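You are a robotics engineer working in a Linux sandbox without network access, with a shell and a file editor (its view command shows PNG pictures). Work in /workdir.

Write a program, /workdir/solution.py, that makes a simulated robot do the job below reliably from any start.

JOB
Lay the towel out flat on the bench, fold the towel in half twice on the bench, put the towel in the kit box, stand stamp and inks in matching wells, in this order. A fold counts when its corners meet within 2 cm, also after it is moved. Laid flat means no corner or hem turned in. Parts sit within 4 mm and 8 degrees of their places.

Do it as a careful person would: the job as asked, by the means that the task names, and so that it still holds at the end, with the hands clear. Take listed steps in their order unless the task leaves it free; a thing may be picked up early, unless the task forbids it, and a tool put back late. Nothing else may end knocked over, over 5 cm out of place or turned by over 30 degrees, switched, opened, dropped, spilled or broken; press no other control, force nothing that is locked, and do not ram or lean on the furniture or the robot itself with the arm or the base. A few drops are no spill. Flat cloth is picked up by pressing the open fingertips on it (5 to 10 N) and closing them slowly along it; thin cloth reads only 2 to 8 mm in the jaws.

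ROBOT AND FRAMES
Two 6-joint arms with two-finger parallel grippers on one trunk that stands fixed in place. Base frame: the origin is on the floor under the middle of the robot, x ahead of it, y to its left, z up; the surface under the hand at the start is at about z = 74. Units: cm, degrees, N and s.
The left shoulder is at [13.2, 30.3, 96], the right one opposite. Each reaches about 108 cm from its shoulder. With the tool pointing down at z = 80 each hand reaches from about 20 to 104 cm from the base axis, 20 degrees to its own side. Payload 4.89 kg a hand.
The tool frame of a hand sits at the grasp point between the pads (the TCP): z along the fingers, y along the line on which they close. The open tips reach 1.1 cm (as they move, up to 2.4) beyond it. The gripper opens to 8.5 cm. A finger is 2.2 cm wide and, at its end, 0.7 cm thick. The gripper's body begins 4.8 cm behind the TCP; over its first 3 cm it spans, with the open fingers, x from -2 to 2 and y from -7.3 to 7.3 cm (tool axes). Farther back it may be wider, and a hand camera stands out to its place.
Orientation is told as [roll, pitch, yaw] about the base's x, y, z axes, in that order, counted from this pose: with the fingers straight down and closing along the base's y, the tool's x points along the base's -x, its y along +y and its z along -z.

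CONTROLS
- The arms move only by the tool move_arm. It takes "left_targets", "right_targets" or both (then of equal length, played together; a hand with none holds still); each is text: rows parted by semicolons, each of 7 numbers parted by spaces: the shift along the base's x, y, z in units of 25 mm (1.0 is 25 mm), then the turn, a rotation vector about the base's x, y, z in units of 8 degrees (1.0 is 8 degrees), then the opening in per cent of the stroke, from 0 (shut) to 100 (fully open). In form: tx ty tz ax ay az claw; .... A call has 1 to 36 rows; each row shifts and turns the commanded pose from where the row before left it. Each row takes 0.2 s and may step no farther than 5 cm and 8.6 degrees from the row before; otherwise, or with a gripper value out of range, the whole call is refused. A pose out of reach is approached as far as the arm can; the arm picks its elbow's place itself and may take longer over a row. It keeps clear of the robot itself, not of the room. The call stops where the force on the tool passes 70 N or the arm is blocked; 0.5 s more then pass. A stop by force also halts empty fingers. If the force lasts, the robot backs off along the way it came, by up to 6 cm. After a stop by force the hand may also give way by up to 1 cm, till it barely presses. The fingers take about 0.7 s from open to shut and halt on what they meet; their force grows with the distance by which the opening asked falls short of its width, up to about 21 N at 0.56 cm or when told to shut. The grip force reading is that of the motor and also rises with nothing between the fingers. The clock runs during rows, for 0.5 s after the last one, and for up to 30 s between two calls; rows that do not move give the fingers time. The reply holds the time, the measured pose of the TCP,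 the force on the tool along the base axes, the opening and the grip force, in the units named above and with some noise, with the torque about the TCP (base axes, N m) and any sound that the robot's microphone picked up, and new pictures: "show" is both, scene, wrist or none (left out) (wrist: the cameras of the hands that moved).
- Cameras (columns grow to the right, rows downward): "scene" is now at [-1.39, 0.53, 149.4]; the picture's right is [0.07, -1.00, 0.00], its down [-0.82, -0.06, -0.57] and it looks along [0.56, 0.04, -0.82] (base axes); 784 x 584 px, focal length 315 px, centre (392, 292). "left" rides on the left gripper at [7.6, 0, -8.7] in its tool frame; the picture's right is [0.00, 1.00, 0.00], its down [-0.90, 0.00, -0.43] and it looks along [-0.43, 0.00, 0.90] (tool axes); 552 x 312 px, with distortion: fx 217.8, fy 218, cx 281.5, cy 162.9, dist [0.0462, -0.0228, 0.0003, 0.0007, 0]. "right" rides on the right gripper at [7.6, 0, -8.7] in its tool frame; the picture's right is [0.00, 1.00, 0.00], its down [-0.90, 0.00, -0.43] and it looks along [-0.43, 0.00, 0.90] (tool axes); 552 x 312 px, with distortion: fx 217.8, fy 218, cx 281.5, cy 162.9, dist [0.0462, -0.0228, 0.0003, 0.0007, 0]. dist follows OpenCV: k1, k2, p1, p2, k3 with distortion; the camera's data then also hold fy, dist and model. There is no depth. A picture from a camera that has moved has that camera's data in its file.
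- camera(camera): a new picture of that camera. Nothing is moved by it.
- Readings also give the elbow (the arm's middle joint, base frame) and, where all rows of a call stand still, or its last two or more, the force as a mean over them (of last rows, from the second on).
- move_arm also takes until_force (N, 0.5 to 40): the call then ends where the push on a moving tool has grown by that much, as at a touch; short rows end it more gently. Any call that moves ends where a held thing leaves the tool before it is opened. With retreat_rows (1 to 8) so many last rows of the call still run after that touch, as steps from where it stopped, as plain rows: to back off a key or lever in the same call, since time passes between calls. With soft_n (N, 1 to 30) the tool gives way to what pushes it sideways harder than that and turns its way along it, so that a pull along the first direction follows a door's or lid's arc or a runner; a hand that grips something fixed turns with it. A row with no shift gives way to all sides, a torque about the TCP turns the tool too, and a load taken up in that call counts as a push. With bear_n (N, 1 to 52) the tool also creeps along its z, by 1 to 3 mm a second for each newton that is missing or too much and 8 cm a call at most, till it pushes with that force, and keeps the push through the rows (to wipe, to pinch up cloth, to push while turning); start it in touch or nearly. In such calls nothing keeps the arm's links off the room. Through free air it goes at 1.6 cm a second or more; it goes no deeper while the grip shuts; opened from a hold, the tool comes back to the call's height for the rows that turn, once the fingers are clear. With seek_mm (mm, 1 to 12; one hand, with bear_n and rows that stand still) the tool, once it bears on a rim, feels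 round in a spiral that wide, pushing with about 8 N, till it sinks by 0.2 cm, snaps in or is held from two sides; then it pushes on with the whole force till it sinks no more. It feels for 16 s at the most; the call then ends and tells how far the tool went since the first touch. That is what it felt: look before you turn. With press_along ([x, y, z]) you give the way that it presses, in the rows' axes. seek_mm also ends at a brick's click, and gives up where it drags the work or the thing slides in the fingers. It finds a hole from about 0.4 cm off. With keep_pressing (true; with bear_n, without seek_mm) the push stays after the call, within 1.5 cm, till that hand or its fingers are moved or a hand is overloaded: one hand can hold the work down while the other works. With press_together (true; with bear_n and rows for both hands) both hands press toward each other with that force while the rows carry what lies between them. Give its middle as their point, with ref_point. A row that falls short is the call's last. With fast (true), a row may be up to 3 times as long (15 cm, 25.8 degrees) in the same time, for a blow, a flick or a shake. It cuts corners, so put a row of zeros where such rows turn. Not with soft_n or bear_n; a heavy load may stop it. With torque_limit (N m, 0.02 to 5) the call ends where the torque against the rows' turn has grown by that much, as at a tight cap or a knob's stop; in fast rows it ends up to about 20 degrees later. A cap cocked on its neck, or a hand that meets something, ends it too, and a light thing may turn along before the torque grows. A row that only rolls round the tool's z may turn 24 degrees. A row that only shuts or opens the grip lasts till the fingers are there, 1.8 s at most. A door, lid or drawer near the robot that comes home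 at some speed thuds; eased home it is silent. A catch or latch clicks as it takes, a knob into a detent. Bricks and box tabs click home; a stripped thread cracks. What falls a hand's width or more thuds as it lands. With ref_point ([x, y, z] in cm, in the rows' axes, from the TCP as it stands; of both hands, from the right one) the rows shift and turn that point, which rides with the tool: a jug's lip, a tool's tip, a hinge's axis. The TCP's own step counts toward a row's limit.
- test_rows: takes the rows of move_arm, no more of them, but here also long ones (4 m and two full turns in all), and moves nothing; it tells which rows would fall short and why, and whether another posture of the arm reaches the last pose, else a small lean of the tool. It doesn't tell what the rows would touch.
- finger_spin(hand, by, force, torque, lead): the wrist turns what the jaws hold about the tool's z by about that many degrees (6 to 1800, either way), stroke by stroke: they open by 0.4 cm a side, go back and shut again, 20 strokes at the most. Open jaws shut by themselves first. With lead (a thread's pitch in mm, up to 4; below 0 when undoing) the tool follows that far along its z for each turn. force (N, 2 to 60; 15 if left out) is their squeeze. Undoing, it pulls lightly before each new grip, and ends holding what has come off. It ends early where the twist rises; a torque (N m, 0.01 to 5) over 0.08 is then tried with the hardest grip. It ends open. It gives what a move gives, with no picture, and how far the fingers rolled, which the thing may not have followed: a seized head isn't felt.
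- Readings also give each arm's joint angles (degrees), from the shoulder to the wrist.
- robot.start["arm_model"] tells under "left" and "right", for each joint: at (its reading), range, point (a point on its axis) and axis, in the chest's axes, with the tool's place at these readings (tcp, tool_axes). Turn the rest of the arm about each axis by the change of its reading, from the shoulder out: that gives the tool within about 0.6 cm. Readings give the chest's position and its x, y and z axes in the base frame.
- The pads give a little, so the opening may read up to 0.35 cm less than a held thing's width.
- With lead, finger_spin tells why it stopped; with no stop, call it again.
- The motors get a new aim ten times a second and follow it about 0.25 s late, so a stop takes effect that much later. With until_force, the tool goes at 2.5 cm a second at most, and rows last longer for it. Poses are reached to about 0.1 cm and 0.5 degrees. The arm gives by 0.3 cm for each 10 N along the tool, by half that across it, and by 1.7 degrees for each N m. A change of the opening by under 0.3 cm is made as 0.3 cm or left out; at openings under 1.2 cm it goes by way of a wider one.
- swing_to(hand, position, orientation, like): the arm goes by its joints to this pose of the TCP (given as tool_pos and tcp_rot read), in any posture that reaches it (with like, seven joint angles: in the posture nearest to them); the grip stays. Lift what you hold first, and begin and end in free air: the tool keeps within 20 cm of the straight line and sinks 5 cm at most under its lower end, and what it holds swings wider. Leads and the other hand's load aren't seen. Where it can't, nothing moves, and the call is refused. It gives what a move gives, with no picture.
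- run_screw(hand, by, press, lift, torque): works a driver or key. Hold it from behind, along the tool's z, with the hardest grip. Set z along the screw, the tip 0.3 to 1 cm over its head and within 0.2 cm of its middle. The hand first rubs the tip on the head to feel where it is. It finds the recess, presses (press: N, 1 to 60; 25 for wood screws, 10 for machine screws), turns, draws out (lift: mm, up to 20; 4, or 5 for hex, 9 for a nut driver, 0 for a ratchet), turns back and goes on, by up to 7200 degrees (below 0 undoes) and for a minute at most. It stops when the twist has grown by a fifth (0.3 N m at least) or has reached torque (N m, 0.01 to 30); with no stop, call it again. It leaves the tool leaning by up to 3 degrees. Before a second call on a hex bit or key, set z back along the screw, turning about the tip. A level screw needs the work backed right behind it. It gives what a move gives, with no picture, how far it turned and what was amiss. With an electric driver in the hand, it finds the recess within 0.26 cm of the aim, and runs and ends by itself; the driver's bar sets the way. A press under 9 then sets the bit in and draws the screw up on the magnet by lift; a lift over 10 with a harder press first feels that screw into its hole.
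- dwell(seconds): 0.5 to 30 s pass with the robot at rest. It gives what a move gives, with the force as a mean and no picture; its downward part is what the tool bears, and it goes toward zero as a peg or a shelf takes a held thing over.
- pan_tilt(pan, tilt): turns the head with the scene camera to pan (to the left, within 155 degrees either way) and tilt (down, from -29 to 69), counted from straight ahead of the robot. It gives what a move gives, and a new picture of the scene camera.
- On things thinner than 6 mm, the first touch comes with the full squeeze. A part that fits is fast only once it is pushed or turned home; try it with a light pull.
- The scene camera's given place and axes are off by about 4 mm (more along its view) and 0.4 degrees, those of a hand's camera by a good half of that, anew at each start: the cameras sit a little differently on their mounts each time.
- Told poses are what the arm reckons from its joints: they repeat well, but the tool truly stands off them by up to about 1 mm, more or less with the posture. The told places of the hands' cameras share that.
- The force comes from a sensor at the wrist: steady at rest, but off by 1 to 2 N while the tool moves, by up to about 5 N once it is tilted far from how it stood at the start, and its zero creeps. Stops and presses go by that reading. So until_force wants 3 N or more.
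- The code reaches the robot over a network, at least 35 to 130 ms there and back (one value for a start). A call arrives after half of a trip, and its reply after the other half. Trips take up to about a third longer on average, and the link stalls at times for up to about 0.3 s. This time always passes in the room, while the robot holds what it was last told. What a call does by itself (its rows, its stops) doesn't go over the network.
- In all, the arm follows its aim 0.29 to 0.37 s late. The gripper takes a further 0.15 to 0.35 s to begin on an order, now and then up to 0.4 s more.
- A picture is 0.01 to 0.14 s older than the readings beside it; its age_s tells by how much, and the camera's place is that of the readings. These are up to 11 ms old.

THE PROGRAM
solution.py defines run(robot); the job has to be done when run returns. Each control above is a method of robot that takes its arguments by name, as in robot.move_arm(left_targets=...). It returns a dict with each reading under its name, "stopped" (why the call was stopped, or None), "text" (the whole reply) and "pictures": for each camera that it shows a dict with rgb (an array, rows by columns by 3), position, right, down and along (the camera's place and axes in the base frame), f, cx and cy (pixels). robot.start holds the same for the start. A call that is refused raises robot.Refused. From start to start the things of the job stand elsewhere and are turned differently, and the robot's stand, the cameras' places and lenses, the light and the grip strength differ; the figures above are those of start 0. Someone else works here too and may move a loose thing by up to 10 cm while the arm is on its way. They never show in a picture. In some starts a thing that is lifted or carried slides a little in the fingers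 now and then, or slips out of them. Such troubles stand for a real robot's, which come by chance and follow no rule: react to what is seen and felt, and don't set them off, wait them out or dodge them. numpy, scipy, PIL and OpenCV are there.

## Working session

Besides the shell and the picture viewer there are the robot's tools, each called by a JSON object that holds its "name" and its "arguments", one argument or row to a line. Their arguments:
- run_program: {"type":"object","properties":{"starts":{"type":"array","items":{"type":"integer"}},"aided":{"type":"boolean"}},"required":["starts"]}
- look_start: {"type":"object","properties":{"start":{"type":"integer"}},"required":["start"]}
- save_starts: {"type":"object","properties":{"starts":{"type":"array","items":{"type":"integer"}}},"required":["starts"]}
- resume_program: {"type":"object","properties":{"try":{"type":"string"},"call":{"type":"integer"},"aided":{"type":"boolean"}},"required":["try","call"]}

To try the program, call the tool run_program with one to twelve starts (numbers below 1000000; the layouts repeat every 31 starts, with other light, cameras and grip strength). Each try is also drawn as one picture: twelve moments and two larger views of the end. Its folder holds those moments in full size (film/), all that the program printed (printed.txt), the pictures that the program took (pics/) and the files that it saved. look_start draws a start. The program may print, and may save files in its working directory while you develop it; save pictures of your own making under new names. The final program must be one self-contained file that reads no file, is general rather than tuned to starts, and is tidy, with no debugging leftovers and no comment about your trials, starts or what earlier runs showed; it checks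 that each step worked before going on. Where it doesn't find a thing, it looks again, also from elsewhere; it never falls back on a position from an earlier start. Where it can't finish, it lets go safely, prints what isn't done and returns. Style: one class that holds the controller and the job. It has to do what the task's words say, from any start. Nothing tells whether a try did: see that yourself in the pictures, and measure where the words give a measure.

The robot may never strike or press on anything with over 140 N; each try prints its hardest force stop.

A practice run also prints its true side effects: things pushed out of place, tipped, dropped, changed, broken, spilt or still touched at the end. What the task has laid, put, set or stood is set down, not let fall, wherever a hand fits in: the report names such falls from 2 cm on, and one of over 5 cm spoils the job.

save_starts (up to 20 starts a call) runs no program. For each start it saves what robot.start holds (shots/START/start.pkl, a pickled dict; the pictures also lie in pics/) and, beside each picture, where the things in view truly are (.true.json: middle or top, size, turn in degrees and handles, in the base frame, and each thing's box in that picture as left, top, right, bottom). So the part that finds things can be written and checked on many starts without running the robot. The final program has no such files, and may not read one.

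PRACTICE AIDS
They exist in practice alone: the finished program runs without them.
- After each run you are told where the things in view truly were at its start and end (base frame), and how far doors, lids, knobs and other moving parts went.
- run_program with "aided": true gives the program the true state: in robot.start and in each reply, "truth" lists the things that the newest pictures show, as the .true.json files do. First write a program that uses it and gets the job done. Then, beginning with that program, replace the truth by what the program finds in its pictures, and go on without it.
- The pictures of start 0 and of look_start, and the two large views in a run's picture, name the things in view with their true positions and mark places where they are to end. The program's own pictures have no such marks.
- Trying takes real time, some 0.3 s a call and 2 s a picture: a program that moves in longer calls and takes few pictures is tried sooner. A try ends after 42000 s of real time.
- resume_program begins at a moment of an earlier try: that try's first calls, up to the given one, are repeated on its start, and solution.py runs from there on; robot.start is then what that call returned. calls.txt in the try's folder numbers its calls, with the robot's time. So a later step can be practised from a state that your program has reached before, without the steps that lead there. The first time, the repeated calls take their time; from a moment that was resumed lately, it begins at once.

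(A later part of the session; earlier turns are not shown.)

View /workdir/tmp/a.png

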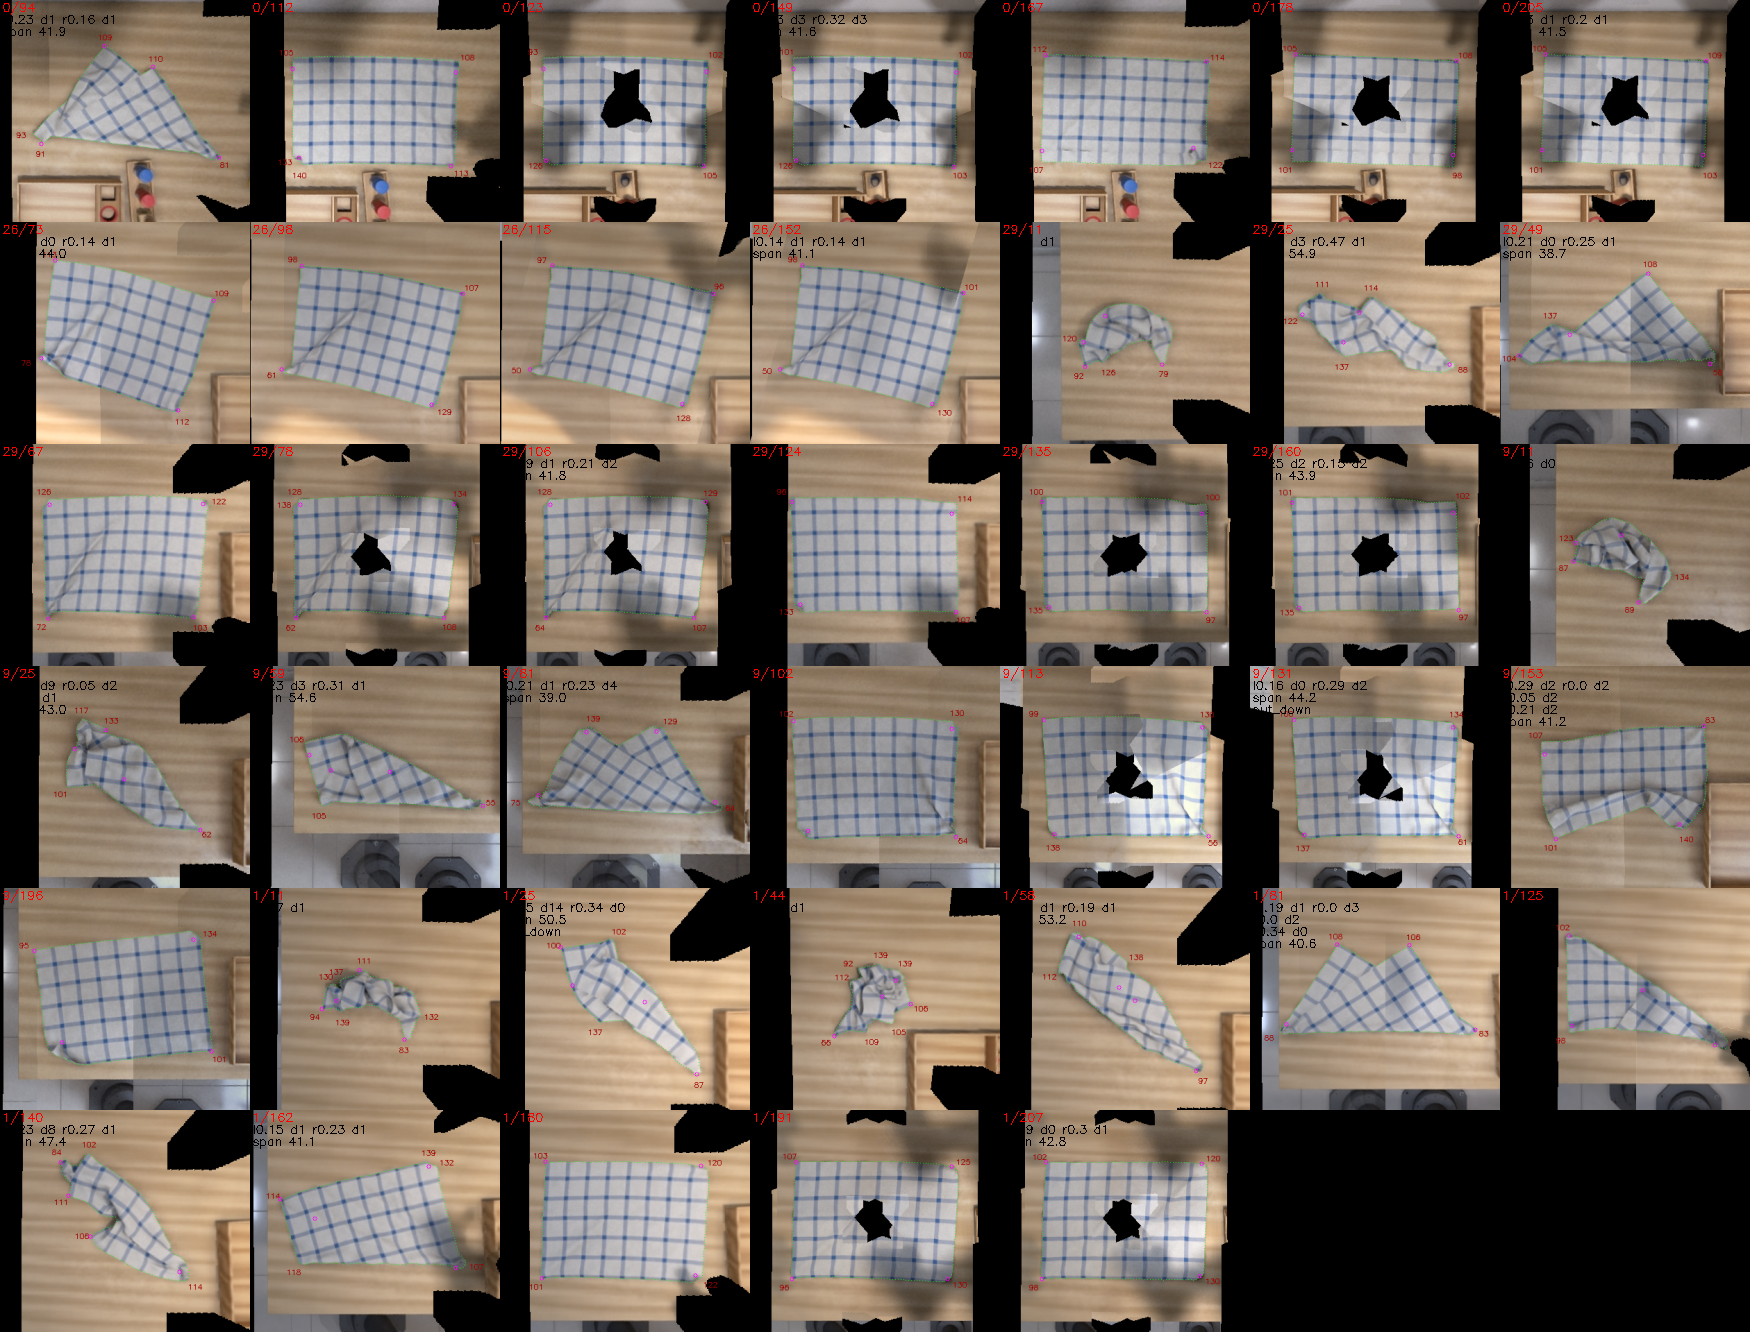

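```bash
cd /workdir; grep -l "fast" runs/*/solution.py | sed 's/_start.*//' | sort | uniq -c; cat dev/t5.py | head -12; cat > dev/sp.py <<'EOF'
# outcome of each spread held by a long hem: sp.py RUN...
import sys,glob,re; sys.path.insert(0,'dev'); from t5 import *
rows=[]
for pre in sys.argv[1:]:
  for run in sorted(glob.glob('runs/'+pre+'*'),key=lambda r:int(r.split('start')[1])):
    R={r[0]:r for r in recs(run)}; L=open(run+'/log.txt').read().split('\n'); o=[]
    for i,l in enumerate(L):
        if not re.match(r'>> spread \d',l): continue
        seen=[m for m in L[i:] if m.startswith('>> SEEN')]
        if not seen: continue
        t=R[int(seen[0].split()[2])][3]['towel']; K=np.array(t['own_corners']); span=float([m for m in L[:i] if m.startswith('>> span')][-1].split()[2])
        before=float([m for m in L[:i] if m.startswith('>> SEEN')][-1].split()[6])
        o.append(f"{int(100*before)}>{int(100*t['lies_open'])}"+('d' if span>47.3 else ''))
    print(run[5:],' '.join(o))
EOF
python3 dev/sp.py 039 040 042 043
```

```text
import pickle,sys,numpy as np
np.set_printoptions(precision=1,suppress=True,linewidth=200)
def recs(run):
    o=[]
    with open(run+'/states.pkl','rb') as f:
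        while True:
            try:o.append(pickle.load(f))
            except EOFError:return o
if __name__=='__main__':
  for run in sys.argv[1:]:
    R=recs(run); seen=[int(l.split()[2]) for l in open(run+'/log.txt') if l.startswith('>> SEEN')]
    print(run)
039_start0 40>92 93>97 98>96
039_start1 32>54 54>49d 49>90 90>90 90>93
039_start3 43>90 90>89 89>89 89>90 90>85 85>88 88>93
039_start4 38>57d 57>71 71>78 78>98
039_start7 37>57d 57>49 49>59d 31>56d 56>35
039_start9 41>57d 57>51 51>83 83>99
039_start12 37>57d 57>96
039_start16 28>55d 55>95
039_start17 28>91
039_start22 40>73 73>88 88>87 87>90 90>85 85>97
039_start26 54>47 56>95
039_start29 34>63 63>64 64>99
040_start0 38>34d 34>67 67>99
040_start1 34>65d 65>97
040_start3 53>56d 56>99
040_start4 47>86 86>99 99>92
040_start7 38>55d 55>63 63>98
040_start9 34>57d 57>56 56>83 83>92 92>95
040_start12 30>64 64>98
040_start16 57>97
040_start17 37>57d 57>96 96>98
040_start22 33>86 86>94 94>97 46>91
040_start26 36>49 49>52
040_start29 35>59d 59>43 43>54d 54>92 92>94
042_start0 36>89 34>45 45>92
042_start1 35>97 53>74 74>99
042_start3 41>56d 51>86 90>82
042_start4 34>56d 56>53 53>56 81>93
042_start7 33>52d 52>91
042_start9 34>55d 55>89 89>89 88>89
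042_start12 34>86 86>97 52>59
042_start16 33>57d 57>81 81>99 64>89
042_start17 43>56d 56>90 90>97 62>98
042_start22 42>85 85>97 61>69 69>100
042_start26 46>47 47>78 78>42 42>56d
042_start29 28>59d 59>95 57>97 63>92
043_start0 30>52d 52>88 88>89
043_start1 40>56d 56>44 34>71d 71>96
043_start3 40>75 75>97
043_start4 37>73 73>67 67>95
043_start7 49>87 87>99
043_start9 34>38 38>53d 53>95 72>98
043_start12 33>60d 60>97
043_start16 42>94 94>97
043_start17 37>97 98>97
043_start22 38>54d 54>77 77>35 35>56d 56>91 91>97
043_start26 39>56d 56>91 91>93
043_start29 31>47d 47>93 93>93
```

```bash
cd /workdir; cat > tmp/chain.py <<'EOF'
import numpy as np,cv2,sys
def sim(rows,start,tau=(.1,.1),drag=.5,hook=0,hn=1,c=2.2,T=None,qd=0):
    N=16; l=2.15; g=981; dt=.001; B=g*c**3/l   # per unit node mass
    H=np.vstack([start,start+np.cumsum(rows,0)]); ts=.2*np.arange(len(H))+.5
    rest=np.zeros(N-2); rest[-hn]=np.radians(hook); a=-np.pi/2+np.r_[0,np.cumsum(rest)]
    X=start+np.vstack([[0,0],np.cumsum(l*np.c_[np.cos(a),np.sin(a)],0)]); V=0*X; h1=h2=np.array(start,float); out=[]
    w=np.ones(N); w[0]=0; mt=0
    for k in range(int((T or ts[-1]+.6)/dt)):
        t=k*dt; aim=np.array([np.interp(t,ts,H[:,i]) for i in (0,1)]); h1=h1+(aim-h1)*dt/tau[0]; h2=h2+(h1-h2)*dt/tau[1]
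        d=np.diff(X,axis=0); a=np.arctan2(d[:,1],d[:,0]); th=(np.diff(a)-rest+np.pi)%(2*np.pi)-np.pi
        e=np.clip(th,-.78,.78); rest+=th-e; n=np.c_[-d[:,1],d[:,0]]/l**2
        om=(np.diff(V,axis=0)*n).sum(1); M=B/l*(e+.003*np.diff(om)); tq=np.r_[M,0]-np.r_[0,M]; F=np.zeros((N,2)); F[1:]+=tq[:,None]*n; F[:-1]-=tq[:,None]*n
        nn=np.vstack([n[:1],n])*l; vn=(V*nn).sum(1)
        V+=dt*(F+[0,-g]-(drag if t>.5 else 12)*V-qd*(abs(vn)*vn)[:,None]*nn); P=X+dt*V; P[0]=h2
        for it in range(2):
            d=np.diff(P,axis=0); L=np.linalg.norm(d,axis=1); u=d/L[:,None]
            A=np.diag(w[1:]+w[:-1]); o=-(u[1:]*u[:-1]).sum(1); A+=np.diag(o,1)+np.diag(o,-1); lam=np.linalg.solve(A,L-l)
            if it==0: mt=max(mt,lam[0]/dt/dt/g/15*(t>.5))
            P[:-1]+=(w[:-1]*lam)[:,None]*u; P[1:]-=lam[:,None]*u
            pen=np.maximum(-P[:,1],0); P[:,1]+=pen; dx=P[:,0]-X[:,0]; P[:,0]-=np.clip(dx,-.47*pen,.47*pen)
        V=(P-X)/dt; X=P
        if k%100==0 and t>=.5: out.append(X.copy())
    return out,mt
def draw(o,txt):
    im=np.full((210,380,3),255,np.uint8)
    for i,X in enumerate(o):
        f=i/(len(o)-1); cv2.polylines(im,[np.int32(np.c_[130+4*X[:,0],200-4*X[:,1]]*8)],False,(255*(1-f),0,255*f),1,cv2.LINE_AA,3)
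    cv2.line(im,(130+69,200),(130+69,210),(0,0,0)); cv2.line(im,(130-69,200),(130-69,210),(0,0,0)); cv2.putText(im,txt,(2,12),0,.4,(0,0,0)); return im
if __name__=='__main__':
    S={'A':([-8,38],[[14,0],[14,0],[-6,-9],[-6,-13],[-6,-6],[-5,-3],[-4,-2],[-4,-1],[-4,-2]]),
       'B':([-12,40],[[14,0],[14,-3],[0,-12],[-9,-11],[-6,-5],[-4,-3],[-4,-2],[-4,-1],[-4,-2]]),
       'C':([28,36],[[-14,-4],[-11,-10],[-6,-8],[-4,-5],[-4,-4],[-4,-4]])}
    R=[]
    for kw in(dict(drag=.5),dict(drag=3),dict(drag=.3,qd=.035),dict(drag=.5,tau=(.2,.04))):
        R.append([])
        for n,(s,r) in S.items():
            o,mt=sim(np.array(r,float),np.array(s,float),hook=-70,**kw); R[-1].append(draw(o,f'{n} {kw} T{mt:.1f} L{o[-1][-1,0]-o[-1][0,0]:.1f}'))
    cv2.imwrite('tmp/a.png',np.vstack([np.hstack(r) for r in R]))
EOF
rm -f tmp/a.png; time python3 tmp/chain.py
```

```text
real	0m3.259s
user	0m3.341s
sys	0m0.016s
```

View /workdir/tmp/a.png

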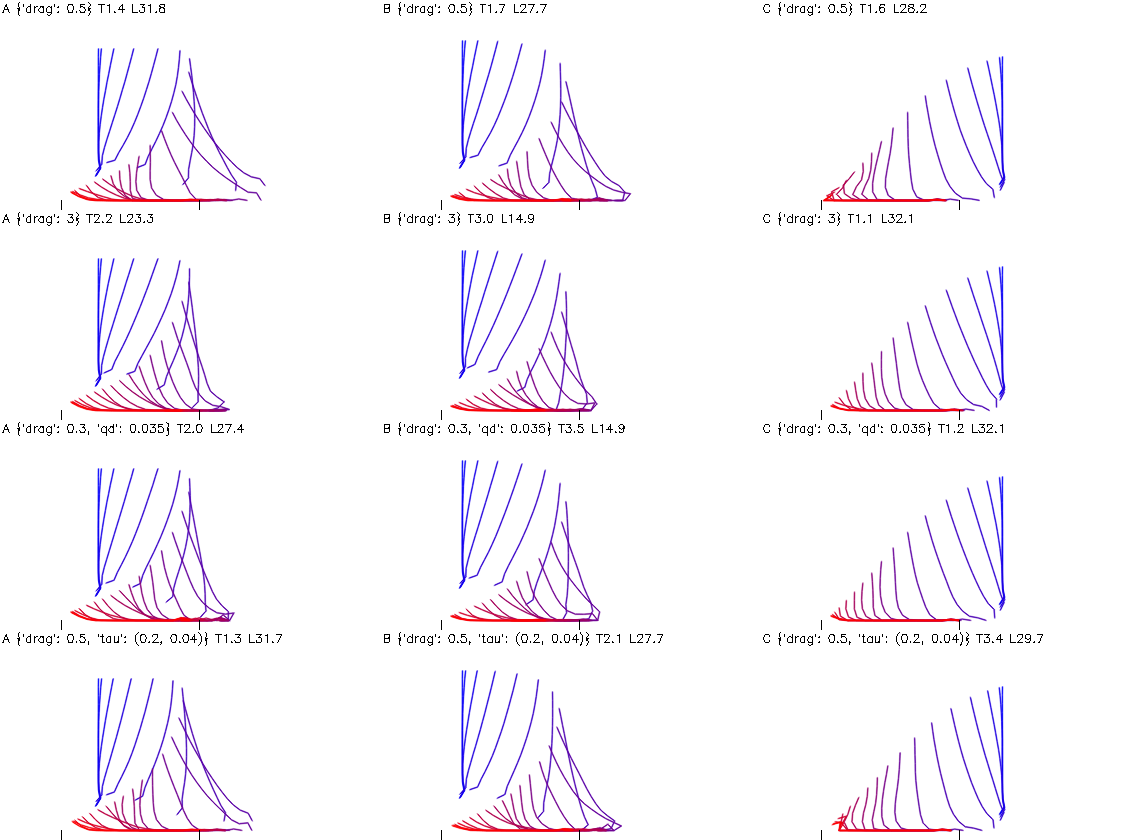

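```bash
cd /workdir; grep -n -A62 "FLAT" runs/043_start3/log.txt | grep -v "TOWEL" | cut -c1-170 | sed -n 8,62p | sed 's/^[0-9]*-//; s/ r[0-9]* / /; s/F\[[^]]*\]//g'
```

```text
105 t241 take/pinch/stroke  l[49.7,49.6,74.1,-132.4,1.7,-1.1]  w0.17 r[51.9,9.2,74.2,137.4,1.7,1.4]  w0.28 
106 t242 take/pinch/lift  l[49.7,49.6,75.3,-132.4,1.6,-1.1]  w0.2 r[51.9,9.2,75.3,137.4,1.6,1.3]  w0.28 
>> pinch 106 l w 0.2 c2 [ 0.  -0.4  1.5] lean 2 sl 46 sw 0 w 0.28 c3 [0.1 1.1 1. ] lean 2 sl 44 sw 0
107 t242 fold_lengthwise/take left 
108 t242 fold_lengthwise/take right 
>> GAP f1.pin 108 03/12 31.9 31.4 [31.8, -1.4, -2.2] [31.1, 3.6, -2.4] top 2.8
>> w ('l', 0.2, 2.6, 2) ('r', 0.28, 2.6, 2)
109 t244 fold_lengthwise/carry  l[51.7,49.7,79.5,-132.4,1.6,-1.1]  w0.2 r[53.9,9.2,79.5,137.4,1.6,1.3]  w0.28 
110 t247 fold_lengthwise/tauten  l[51.6,50.6,79.6,-132.4,1.6,-1.2]  w0.2 r[53.9,8.3,79.5,137.5,1.7,1.4]  w0.28 stopped in row 10 
>> span 41.2
111 t251 fold_lengthwise/carry  l[51.5,49.3,86.4,-77.0,-0.2,-0.0]  w0.17 r[54.5,8.2,86.5,83.7,-0.3,0.3]  w0.28 
112 t251 fold_lengthwise left 
113 t251 fold_lengthwise right 
114 t252 fold_lengthwise/carry  l[52.2,47.6,86.6,-77.2,0.4,-0.2]  w0.17 r[54.9,6.6,86.5,83.7,0.0,0.0]  w0.28 
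115 t252 fold_lengthwise left 
116 t252 fold_lengthwise right 
117 t257 fold_lengthwise/carry  l[64.6,48.0,75.2,-32.1,-18.9,-29.6]  w0.17 r[68.8,7.0,75.2,44.2,-14.0,14.4]  w0.28 
118 t257 fold_lengthwise/release_corners left 
119 t257 fold_lengthwise/release_corners right 
>> GAP f1.hold 119 03/12 3.9 3.2 [3.0, -1.4, -2.1] [1.6, 1.8, -2.1] top 2.5
>> w ('l', 0.17, 0) ('r', 0.28, 0)
120 t259 release_corners/release/set_jaws  l[64.6,48.0,75.2,-32.0,-18.8,-29.6]  w1.6 r[68.8,7.0,75.2,44.2,-14.0,14.4]  w1.57 
121 t261 fold_lengthwise/release_corners/release  l[66.4,50.9,82.0,-32.1,-0.2,-0.1]  w1.57 r[71.3,4.5,82.1,44.1,0.2,-0.2]  w1.57
122 t263 release/shake_off/set_jaws  l[66.4,50.9,82.0,-32.1,-0.2,-0.1]  w8.51 r[71.3,4.5,82.1,44.1,0.2,-0.2]  w8.51 
123 t265 release/shake_off/lift  l[66.5,50.9,86.9,-32.1,0.0,0.0]  w8.51 r[71.3,4.5,87.0,44.1,0.2,-0.2]  w8.51 
>> GAP f1.rel 123 03/12 2.6 0.3 [2.2, -0.8, -1.1] [0.1, 0.3, -0.1] top 1.6
124 t266 scoop_at/hover/travel  l[61.2,44.8,75.3,-42.2,0.0,0.0]  w0.0 r[65.5,10.0,75.2,47.8,-0.1,-0.1]  w0.0 
125 t268 scoop/scoop_at/play  l[61.2,44.8,74.6,-42.1,0.0,0.0]  w0.0 r[65.5,10.0,74.6,47.8,-0.1,-0.1]  w0.0 
126 t276 scoop/scoop_at/play  l[65.5,49.5,78.4,-41.6,0.1,0.1]  w0.0 r[70.1,5.8,78.3,47.3,0.0,0.0]  w0.0 
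127 t284 scoop/scoop_at/play  l[65.8,49.9,77.3,-42.1,0.1,0.1]  w0.0 r[70.5,5.5,77.3,47.8,0.0,0.0]  w0.0 
128 t292 scoop/scoop_at/play  l[65.8,49.9,77.3,-42.1,0.1,0.1]  w0.0 r[70.6,5.4,77.3,47.8,0.0,0.0]  w0.0 
>> SCOOP 123 128 l [66.5,50.6] 48 2.4 [71.2,4.8] -42 2.4 passes 2
129 t292 fold_lengthwise/lay_out/scoop left 
130 t292 fold_lengthwise/lay_out/scoop right 
>> GAP f1.br 130 03/12 1.8 0.3 [1.7, -0.2, -0.5] [0.1, 0.3, -0.1] top 1.5
131 t294 hover/travel  l[65.9,50.0,76.5,-44.9,-0.4,-0.2]  w0.0 r[70.0,4.7,76.5,44.7,0.0,0.0]  w0.0 
132 t300 play  l[66.0,50.0,74.2,-44.9,-0.1,-0.1]  w0.0 r[70.1,4.8,74.3,44.7,0.3,0.1]  w0.0 
133 t302 lift  l[66.0,50.1,79.5,-44.9,-0.3,-0.1]  w0.0 r[70.0,4.7,79.5,44.7,0.1,0.1]  w0.0 
134 t302  left 
>> GAP f1.br 134 03/12 1.7 0.4 [1.4, 0.1, -0.9] [0.1, 0.3, -0.2] top 1.6
135 t305 find_towel/look_at/travel  l[60.2,35.6,114.4,-89.8,-0.1,0.1]  w8.51 
136 t305 find_towel/look_at left 
137 t309 travel/make_way/park  r[47.9,-37.9,100.0,0.1,-0.0,0.1]  w0.0 
138 t311 find_towel/look_at/travel  l[66.1,9.7,114.4,-90.3,-0.1,0.0]  w8.51 
139 t311 find_towel/look_at left 
>> SEEN 139 area 51 true 0.51 [17.  47.9 17.4 47.3] [0.1 0.5 0.1 0.8] 0.6 Z [0.  0.1 0.3 0.9] [46.8  0.3 46.4  1.4]
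>> GAP f1.see 139 03/12 1.7 0.4 [1.4, 0.1, -0.9] [0.1, 0.3, -0.2] top 1.6
>> BOX 139 [17.  47.9 17.4 47.3] [0.1 0.5 0.1 0.8] 0.6
140 t315 scan/travel  l[49.2,42.6,87.9,-89.9,0.1,-0.1]  w8.51 r[55.1,8.2,87.9,89.9,-0.0,-0.2]  w8.51 
141 t315 scan left 
142 t315 scan right 
143 t318 scan/travel  l[66.1,43.7,87.9,-89.9,0.1,0.0]  w8.51 r[72.3,9.9,87.9,89.8,-0.0,-0.2]  w8.51 
144 t318 scan left 
145 t318 scan right 
>> SEEN 145 area 50 true 0.51 [16.9 47.7 17.3 46.9] [0.1 0.4 0.2 0.5] 0.3 Z [0.  0.1 0.3 0.9] [46.8  0.3 46.4  1.4]
```

```bash
cd /workdir; cat > dev/zm.py <<'EOF'
# zoom of raw hand pictures round the true corner nearest the fingertips: zm.py COLS HALF run:call ...
import sys,re; sys.path.insert(0,'dev')
from off import *
T=[]; H=int(sys.argv[2])
for spec in sys.argv[3:]:
    run,*ns=spec.split(':')
    for n in map(int,ns):
        j,p=replay(run,n); h=j.file.split('_')[-1][:-4]; K=np.array(j.truth['towel']['own_corners']); k=K[np.linalg.norm(K-j.pose(h)[:3],axis=1).argmin()]
        c=j.project(p,k); s=140/H; M=np.array([[s,0,140-s*c[0]],[0,s,140-s*c[1]]])
        im=cv2.warpAffine(p.rgb,M,(280,280),flags=cv2.INTER_CUBIC); im=np.clip(im*235/np.percentile(im,98),0,255).astype(np.uint8)[...,::-1].copy()
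        for k in K:
            u=j.project(p,k)
            if np.isfinite(u).all(): cv2.circle(im,tuple(int(x) for x in M@[*u,1]),2,(255,0,255))
        cv2.putText(im,f'{run[9:]}/{n}',(3,14),0,.5,(0,0,255)); T.append(im)
sheet(T,int(sys.argv[1]))
EOF
grep -h "close_up right\|take right\|corners right\|scoop right\|scan right" runs/043_start{3,7}/log.txt | awk '$1>98 && $1<146{printf $1" "}'; grep -h "close_up left\|take left\|corners left\|scoop left\|scan left" runs/043_start12/log.txt | awk '$1>107 && $1<152{printf $1" "}'
rm -f tmp/a.png; python3 dev/zm.py 5 55 043_start3:101:108:119:130:145 043_start7:101:108:119:130:145 043_start12:109:116:127:138:150
```

```text
101 108 119 130 142 145 101 108 119 130 142 145 109 116 127 138 147 150 
```

View /workdir/tmp/a.png

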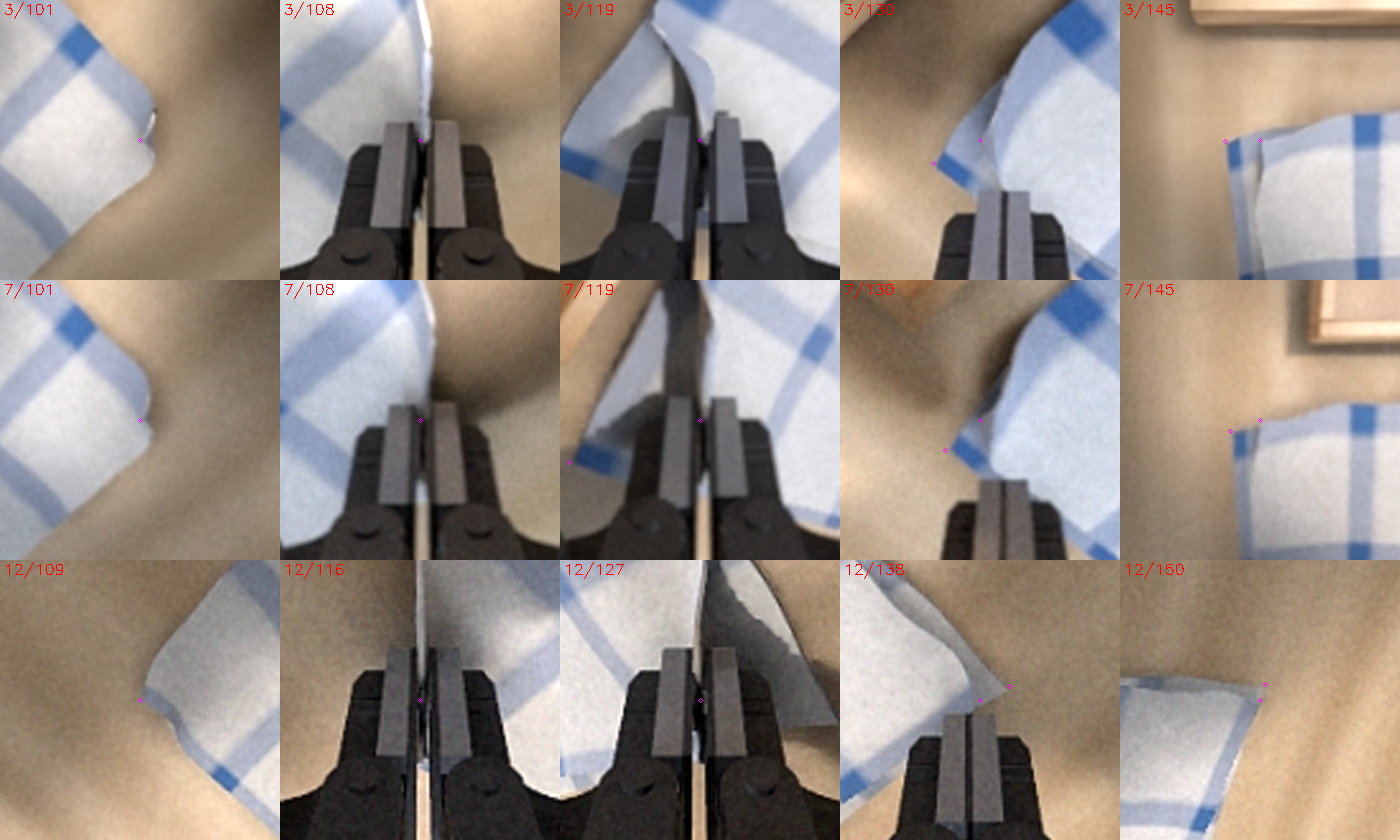

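```bash
cd /workdir; cat > dev/sp2.py <<'EOF'
# hem spreads: span found, span laid, near side afterwards
import sys,glob,re; sys.path.insert(0,'dev'); from t5 import *
for pre in sys.argv[1:]:
  for run in sorted(glob.glob('runs/'+pre+'*'),key=lambda r:int(r.split('start')[1])):
    R={r[0]:r for r in recs(run)}; L=open(run+'/log.txt').read().split('\n'); o=[]
    for i,l in enumerate(L):
        if not re.match(r'>> spread \d',l): continue
        seen=[m for m in L[i:] if m.startswith('>> SEEN')]
        if not seen or float(seen[0].split()[6])<.84: continue
        span=float([m for m in L[:i] if m.startswith('>> span')][-1].split()[2]); mv=[m for m in L[:i] if re.search('spread/(carry|play)',m)][-1]
        P=[np.array(re.search(' '+h+r'\[([^\]]*)\]',mv).group(1).split(','),float) for h in 'lr']
        before=float([m for m in L[:i] if m.startswith('>> SEEN')][-1].split()[6])
        g=[[x for m in L[:i] if m.startswith('>> pinch') for x in re.findall(' '+h+r' w ([\d.]+) c(\d) \[([^\]]*)\] lean \d+ sl (\d+)',m)][-1] for h in 'lr']
        print(run[5:8],run[14:],seen[0].split()[2],before,'>',seen[0].split()[6],'span',span,'laid %.1f'%np.linalg.norm(P[0][:2]-P[1][:2]),*[f"w{x[0]} c{x[1]} {','.join(x[2].split())} s{x[3]} |" for x in g],re.sub(' +',' ',' '.join(re.findall(r'\[[^\]]*\]',seen[0])[:2])))
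EOF
python3 dev/sp2.py 040 042 043
```

```text
040 0 94 0.67 > 0.99 span 44.1 laid 44.1 w0.2 c2 0.,0.1,0.2 s50 | w0.16 c3 0.1,0.1,0.4 s49 | [33.9 46.3 34.5 47.7] [0.7 0.2 0.1 0.7]
040 1 73 0.65 > 0.97 span 43.4 laid 43.5 w0.23 c0 0.1,1.6,0.2 s17 | w0.19 c1 0.,0.1,-0. s43 | [33.8 46.9 34.1 46.9] [0.4 0.6 0.6 0.6]
040 3 98 0.57 > 0.99 span 42.4 laid 42.5 w0.25 c1 0.1,0.4,1.2 s24 | w0.17 c0 0.1,-0.4,1.4 s45 | [33.9 46.9 34.1 47.3] [0.3 0.7 0.1 0.5]
040 4 57 0.47 > 0.86 span 41.5 laid 41.6 w0.2 c2 -3.9,-5.1,-1. s45 | w0.2 c3 2.1,0.2,-0.2 s38 | [34.4 35.5 36.4 56.5] [9.7 0.2 1.4 0.9]
040 4 75 0.86 > 0.99 span 40.8 laid 40.9 w0.24 c1 0.1,1.1,0.2 s32 | w0.2 c0 0.1,-1.1,-0.5 s48 | [34.1 46.7 34.3 47.6] [0.4 1. 0.5 1.8]
040 4 122 0.99 > 0.92 span 41.0 laid 41.0 w0.16 c2 -0.,0.1,0.1 s47 | w0.24 c3 0.3,0.6,-0.9 s55 | [31.8 44. 35.6 47. ] [1.7 1.4 2.2 1.1]
040 7 81 0.63 > 0.98 span 41.0 laid 41.0 w0.16 c2 0.,0.2,0.7 s36 | w0.23 c3 0.,0.5,1.2 s16 | [33.8 47.1 34.4 47.9] [0.5 0.2 0.8 0.5]
040 9 134 0.83 > 0.92 span 44.8 laid 44.8 w0.21 c1 -0.,-0.3,0.5 s51 | w0.21 c0 0.,0.4,1. s52 | [35.4 30.3 34.7 57.4] [6.5 0.1 0.3 5.7]
040 9 157 0.92 > 0.95 span 41.9 laid 41.8 w0.23 c2 0.1,2.6,-0.4 s28 | w0.29 c3 0.1,-0.8,1.3 s35 | [33. 46.6 34.5 47.9] [0.5 2.2 1.4 0.4]
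040 12 87 0.64 > 0.98 span 42.4 laid 42.2 w0.16 c2 0.1,-0.4,1.2 s51 | w0.16 c3 0.,0.1,-0. s50 | [33.5 46.5 34.6 47.4] [0.6 0.8 0.7 1.1]
040 16 97 0.58 > 0.97 span 42.5 laid 42.5 w0.16 c0 0.1,-0.1,0.8 s44 | w0.16 c1 0.1,-0.1,-0.4 s60 | [33.2 46.7 34.4 47.1] [0.3 0.7 0.6 1.1]
040 17 68 0.58 > 0.96 span 40.2 laid 40.3 w0.16 c1 -0.1,0.7,-0.7 s60 | w0.16 c0 0.1,0.5,2.2 s60 | [34. 45.7 33.6 47.3] [2.4 0.7 0.4 0.6]
040 17 115 0.96 > 0.98 span 39.6 laid 39.7 w0.21 c2 0.,0.8,0.4 s60 | w0.21 c3 -0.,-0.9,-0.7 s47 | [34. 46.3 34.2 47.6] [1.3 1.4 1. 0.9]
040 22 46 0.33 > 0.86 span 40.9 laid 40.9 w0.31 c3 0.1,-0.2,1.5 s53 | w0.31 c2 0.2,-0.2,-0. s60 | [34.8 43. 30.8 42.9] [0.1 0.7 0.1 0.8]
040 22 64 0.86 > 0.94 span 40.4 laid 40.6 w0.17 c0 -1.1,-0.4,-1.4 s55 | w0.17 c1 0.,-0.8,0.3 s44 | [33.3 42.7 34.3 48.4] [1.2 0.6 0.2 0.5]
040 22 92 0.94 > 0.97 span 40.8 laid 40.7 w0.17 c3 0.,1.4,-0.2 s60 | w0.2 c2 0.,-1.4,0.3 s60 | [34.9 47. 32.9 47.3] [0.7 0.1 1.2 0.1]
040 22 183 0.46 > 0.91 span 42.6 laid 42.6 w0.2 c0 0.2,0.9,-0.4 s41 | w0.17 c1 2.3,0.4,-1.4 s53 | [32.8 45.5 31.8 47.3] [1.1 1. 0. 0.9]
040 29 134 0.54 > 0.92 span 39.8 laid 39.7 w0.21 c3 -0.,-0.4,0.6 s49 | w0.21 c2 0.1,1.6,0.8 s60 | [35.8 42.6 31.8 47.8] [1.4 0.1 1. 1.6]
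040 29 152 0.92 > 0.94 span 42.8 laid 42.6 w0.15 c0 -0.,-0.2,0.3 s53 | w0.29 c1 0.1,-0.3,0.9 s44 | [32.6 46.1 32.8 47.9] [0.4 0.1 1.1 0.3]
042 0 79 0.36 > 0.89 span 43.9 laid 43.9 w0.23 c1 0.1,1.7,1.4 s53 | w0.29 c0 0.1,-0.7,0.3 s60 | [31.5 44. 35.6 41.3] [0.8 0.4 0.9 1.4]
042 0 149 0.45 > 0.92 span 40.0 laid 39.9 w0.2 c0 0.,-0.1,0.9 s56 | w0.23 c1 0.,-1.5,-0.5 s50 | [32. 42.9 35.2 47.2] [1.8 0.9 0.9 1.5]
042 1 43 0.35 > 0.97 span 42.7 laid 42.7 w0.19 c3 -0.,0.3,-0. s38 | w0.15 c2 0.,-0.3,1.3 s46 | [33.7 46.2 34.1 47. ] [0.6 0.1 0.2 0.4]
042 1 134 0.74 > 0.99 span 44.5 laid 44.4 w0.23 c3 0.1,0.4,1.2 s32 | w0.15 c2 0.,-0.1,0.2 s45 | [34.1 46.9 34.1 47.9] [0.8 1. 0.1 1.2]
042 3 122 0.51 > 0.86 span 39.6 laid 39.8 w0.17 c0 0.,0.8,1.8 s43 | w0.25 c1 0.2,0.2,1.8 s60 | [35.5 41.4 27.1 48.3] [1.5 1.1 1.5 1.9]
042 4 134 0.81 > 0.93 span 38.4 laid 38.4 w0.2 c2 -0.,1.1,1.9 s48 | w0.28 c3 0.,0.6,0.7 s40 | [34.3 44.1 33.9 46.3] [2.1 0.3 0.5 1.3]
042 7 96 0.52 > 0.91 span 41.8 laid 41.9 w0.16 c1 -0.,-0.,-0. s42 | w0.27 c0 -0.,-0.7,0. s24 | [35.8 44.4 30. 48.1] [1.4 1. 1.4 0.7]
042 9 73 0.55 > 0.89 span 38.5 laid 38.5 w0.21 c1 -0.,-0.7,1.2 s45 | w0.23 c0 0.,1.4,0.1 s60 | [35.3 42.4 32.6 44.4] [1.2 0.8 0.2 0.2]
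042 9 94 0.89 > 0.89 span 39.3 laid 39.3 w0.21 c2 0.,-0.3,1.5 s39 | w0.21 c3 -0.4,0.8,-0.8 s44 | [32.2 44.8 32.8 47. ] [1.4 0.3 1.5 2.7]
042 9 141 0.88 > 0.89 span 40.9 laid 40.8 w0.29 c1 -0.5,1.4,-1.2 s54 | w0.23 c0 1.8,0.6,-0.8 s60 | [36.3 38.4 31. 52.7] [1. 5.1 0.1 4.9]
042 12 58 0.34 > 0.86 span 39.0 laid 38.9 w0.24 c1 1.5,0.6,-1. s60 | w0.19 c0 -0.2,-1.3,0. s60 | [30.5 45.2 30.2 47.4] [1.1 0.1 0.4 0.9]
042 12 78 0.86 > 0.97 span 42.5 laid 42.3 w0.16 c2 0.,0.1,0.3 s53 | w0.16 c3 0.,-0.7,-0.2 s44 | [34. 46.2 34.4 47.8] [1.4 0.1 0.8 0.7]
042 16 98 0.81 > 0.99 span 41.4 laid 41.4 w0.29 c3 0.1,0.8,0.5 s42 | w0.19 c2 -0.,-1.1,-0.3 s46 | [34.2 46.8 34.5 47.3] [0.7 1.3 0.1 0.2]
042 16 156 0.64 > 0.89 span 43.1 laid 43.2 w0.19 c3 -1.6,0.3,-1.4 s41 | w0.19 c2 0.1,1.5,-0.2 s44 | [30.6 46.2 30.5 47.8] [0.7 0.6 0.1 0.2]
042 17 76 0.57 > 0.9 span 38.0 laid 37.9 w0.21 c1 0.1,-0.,1.1 s32 | w0.23 c0 0.1,1.,0.7 s60 | [35.4 41.7 32.1 44.4] [1.5 0.7 0.1 0.3]
042 17 94 0.9 > 0.97 span 41.9 laid 41.8 w0.21 c1 0.,0.3,0.3 s42 | w0.21 c0 0.,0.4,1.3 s48 | [35. 45.2 33.1 47.2] [1.3 0.7 0.1 0.9]
042 17 132 0.62 > 0.98 span 41.5 laid 41.4 w0.16 c2 0.,0.2,1.6 s32 | w0.16 c3 0.,-0.2,0.6 s42 | [34.1 46.3 34.2 47.3] [1.1 0.4 0.9 0.4]
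042 22 48 0.42 > 0.85 span 44.2 laid 44.4 w0.28 c3 -6.7,4.4,-1. s23 | w0.25 c2 0.1,-0.,-0.3 s60 | [33.5 37.2 36.3 55.9] [8.6 0.1 2.9 0.8]
042 22 66 0.85 > 0.97 span 41.6 laid 41.7 w0.17 c0 0.1,0.,0.5 s47 | w0.25 c1 0.6,-0.4,-1.2 s49 | [33.4 46.2 34.3 47.8] [0.5 0.2 1.5 0.5]
042 22 151 0.69 > 1.0 span 43.3 laid 43.2 w0.2 c0 0.,0.6,0.7 s49 | w0.25 c1 -0.3,1.9,-0.7 s55 | [34.2 47. 34.8 47.7] [0.6 0.4 2.1 0.2]
042 29 75 0.59 > 0.95 span 44.1 laid 44.1 w0.15 c3 0.,-0.3,0.6 s48 | w0.47 c2 0.2,0.8,-0.1 s60 | [35.2 45.8 32.5 47.3] [0.9 0.2 1.2 0.3]
042 29 124 0.58 > 0.97 span 45.7 laid 45.5 w0.21 c0 0.1,-0.3,0.9 s48 | w0.21 c1 0.,0.,0.6 s45 | [34.2 47. 34.5 47.9] [0.8 0.2 0.3 2.7]
042 29 170 0.63 > 0.92 span 44.0 laid 44.0 w0.29 c3 0.5,-0.2,-1.3 s44 | w0.25 c2 0.,-0.6,-0.2 s36 | [33.4 47.4 31.6 47.3] [0.5 1.3 0.9 0.3]
043 0 112 0.52 > 0.88 span 41.9 laid 41.8 w0.23 c1 0.,1.2,-0.4 s60 | w0.16 c0 0.1,-0.8,0.6 s60 | [31. 46.7 30.5 47.4] [0.8 1.4 0.3 0.8]
043 0 167 0.88 > 0.89 span 41.6 laid 41.5 w0.23 c2 -0.7,3.1,-0.5 s48 | w0.32 c3 -0.1,-3.1,-1.1 s47 | [31. 47.3 30.4 47.5] [0.6 0.5 1.9 0.6]
043 1 180 0.71 > 0.96 span 41.1 laid 41.1 w0.15 c0 0.1,-0.2,1.3 s48 | w0.23 c1 0.,-1.3,-0. s24 | [33. 46.4 34.1 47.3] [0.6 0.1 1. 1.8]
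043 3 73 0.75 > 0.97 span 41.4 laid 41.5 w0.25 c2 0.,1.4,-0.2 s8 | w0.2 c3 0.,-0.8,-0.2 s45 | [33.8 46.7 34.4 47. ] [0.5 0.9 0.7 0.8]
043 4 101 0.67 > 0.95 span 38.0 laid 37.8 w0.24 c1 -1.9,0.5,-0.8 s46 | w0.16 c0 0.1,-0.6,1.3 s40 | [33.4 45.4 34.2 47.4] [0.3 2.8 0.6 2.8]
043 7 49 0.49 > 0.87 span 43.6 laid 43.5 w0.16 c1 -0.,0.2,-0. s60 | w0.16 c0 -0.,0.,0.3 s58 | [31.2 39.1 34.1 52.4] [4.7 1.2 0.1 0.9]
043 7 77 0.87 > 0.99 span 42.5 laid 42.5 w0.2 c2 0.2,0.4,-0.2 s22 | w0.16 c3 -0.,0.1,-0. s52 | [34.5 46.5 34.6 47.8] [0.6 0.9 0.4 0.7]
043 9 102 0.53 > 0.95 span 39.0 laid 38.9 w0.21 c1 0.4,0.1,-0.9 s20 | w0.23 c0 0.2,-0.7,3.5 s57 | [35.2 44.3 33.4 48. ] [1. 1.9 0.2 1.8]
043 9 196 0.72 > 0.98 span 41.2 laid 41.1 w0.29 c1 -1.,1.6,-0.9 s38 | w0.21 c0 0.,-1.3,2. s53 | [34.5 47.2 34.7 47.7] [0.3 4. 0.1 1.5]
043 12 94 0.6 > 0.97 span 42.4 laid 42.3 w0.19 c1 0.1,0.3,0.9 s33 | w0.19 c0 0.,0.9,1.1 s43 | [34.4 46.9 33.8 46.9] [0.7 0.4 0.3 0.5]
043 16 51 0.42 > 0.94 span 41.1 laid 41.1 w0.29 c3 0.1,-1.2,-0. s27 | w0.29 c2 0.1,-1.1,2.7 s60 | [34.8 43.8 32.8 47.5] [0.6 1.6 0.1 3.2]
043 16 135 0.94 > 0.97 span 41.0 laid 41.2 w0.19 c0 0.,0.3,0.6 s49 | w0.26 c1 0.3,1.5,-0.9 s60 | [34. 45.5 34.2 48.2] [1.5 0.2 1.8 0.6]
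043 17 50 0.37 > 0.97 span 44.3 laid 44.3 w0.21 c1 0.1,-0.9,-0.5 s5 | w0.23 c0 0.1,1.9,0.5 s60 | [34. 46.7 34. 47.1] [1.3 1.1 2.2 0.7]
043 17 104 0.98 > 0.97 span 39.1 laid 39.2 w0.23 c1 0.,0.5,1.5 s50 | w0.44 c0 0.1,-1.3,0.7 s60 | [35. 45.6 33.3 47.3] [0.8 0.8 0.8 0.8]
043 22 147 0.56 > 0.91 span 36.3 laid 36.3 w0.25 c1 0.1,0.2,1. s60 | w0.25 c0 1.,-0.,-1.4 s60 | [33.1 41.8 35.1 47. ] [2.5 0.3 0.7 1.6]
043 22 167 0.91 > 0.97 span 39.9 laid 39.9 w0.28 c2 0.1,1.,-0.5 s47 | w0.2 c3 0.1,-1.6,1.1 s45 | [34.5 46.2 34.1 47.6] [1.8 1.8 0.3 0.4]
043 26 73 0.56 > 0.91 span 41.7 laid 40.9 w0.14 c1 0.,-0.4,0.7 s43 | w0.22 c0 -0.1,-1.,0. s60 | [31.4 42.5 35.8 48.1] [2.2 0.3 1.8 0.7]
043 26 98 0.91 > 0.93 span 44.0 laid 44.1 w0.22 c2 0.,-0.2,-0. s52 | w0.14 c3 -0.,0.5,0.1 s41 | [32.1 43. 35. 48.3] [1.5 0.9 1. 1.3]
043 29 67 0.47 > 0.93 span 38.7 laid 38.7 w0.21 c0 0.1,-0.2,0.2 s60 | w0.25 c1 0.,0.,0.6 s45 | [32.1 43.6 34.9 47.8] [1.6 0.2 0.7 1.9]
043 29 124 0.93 > 0.93 span 41.8 laid 41.8 w0.29 c3 0.1,0.9,-0. s29 | w0.21 c2 0.,-0.4,1.9 s38 | [32.9 47.1 32.2 47.5] [0.4 1.2 0.5 1.1]
```

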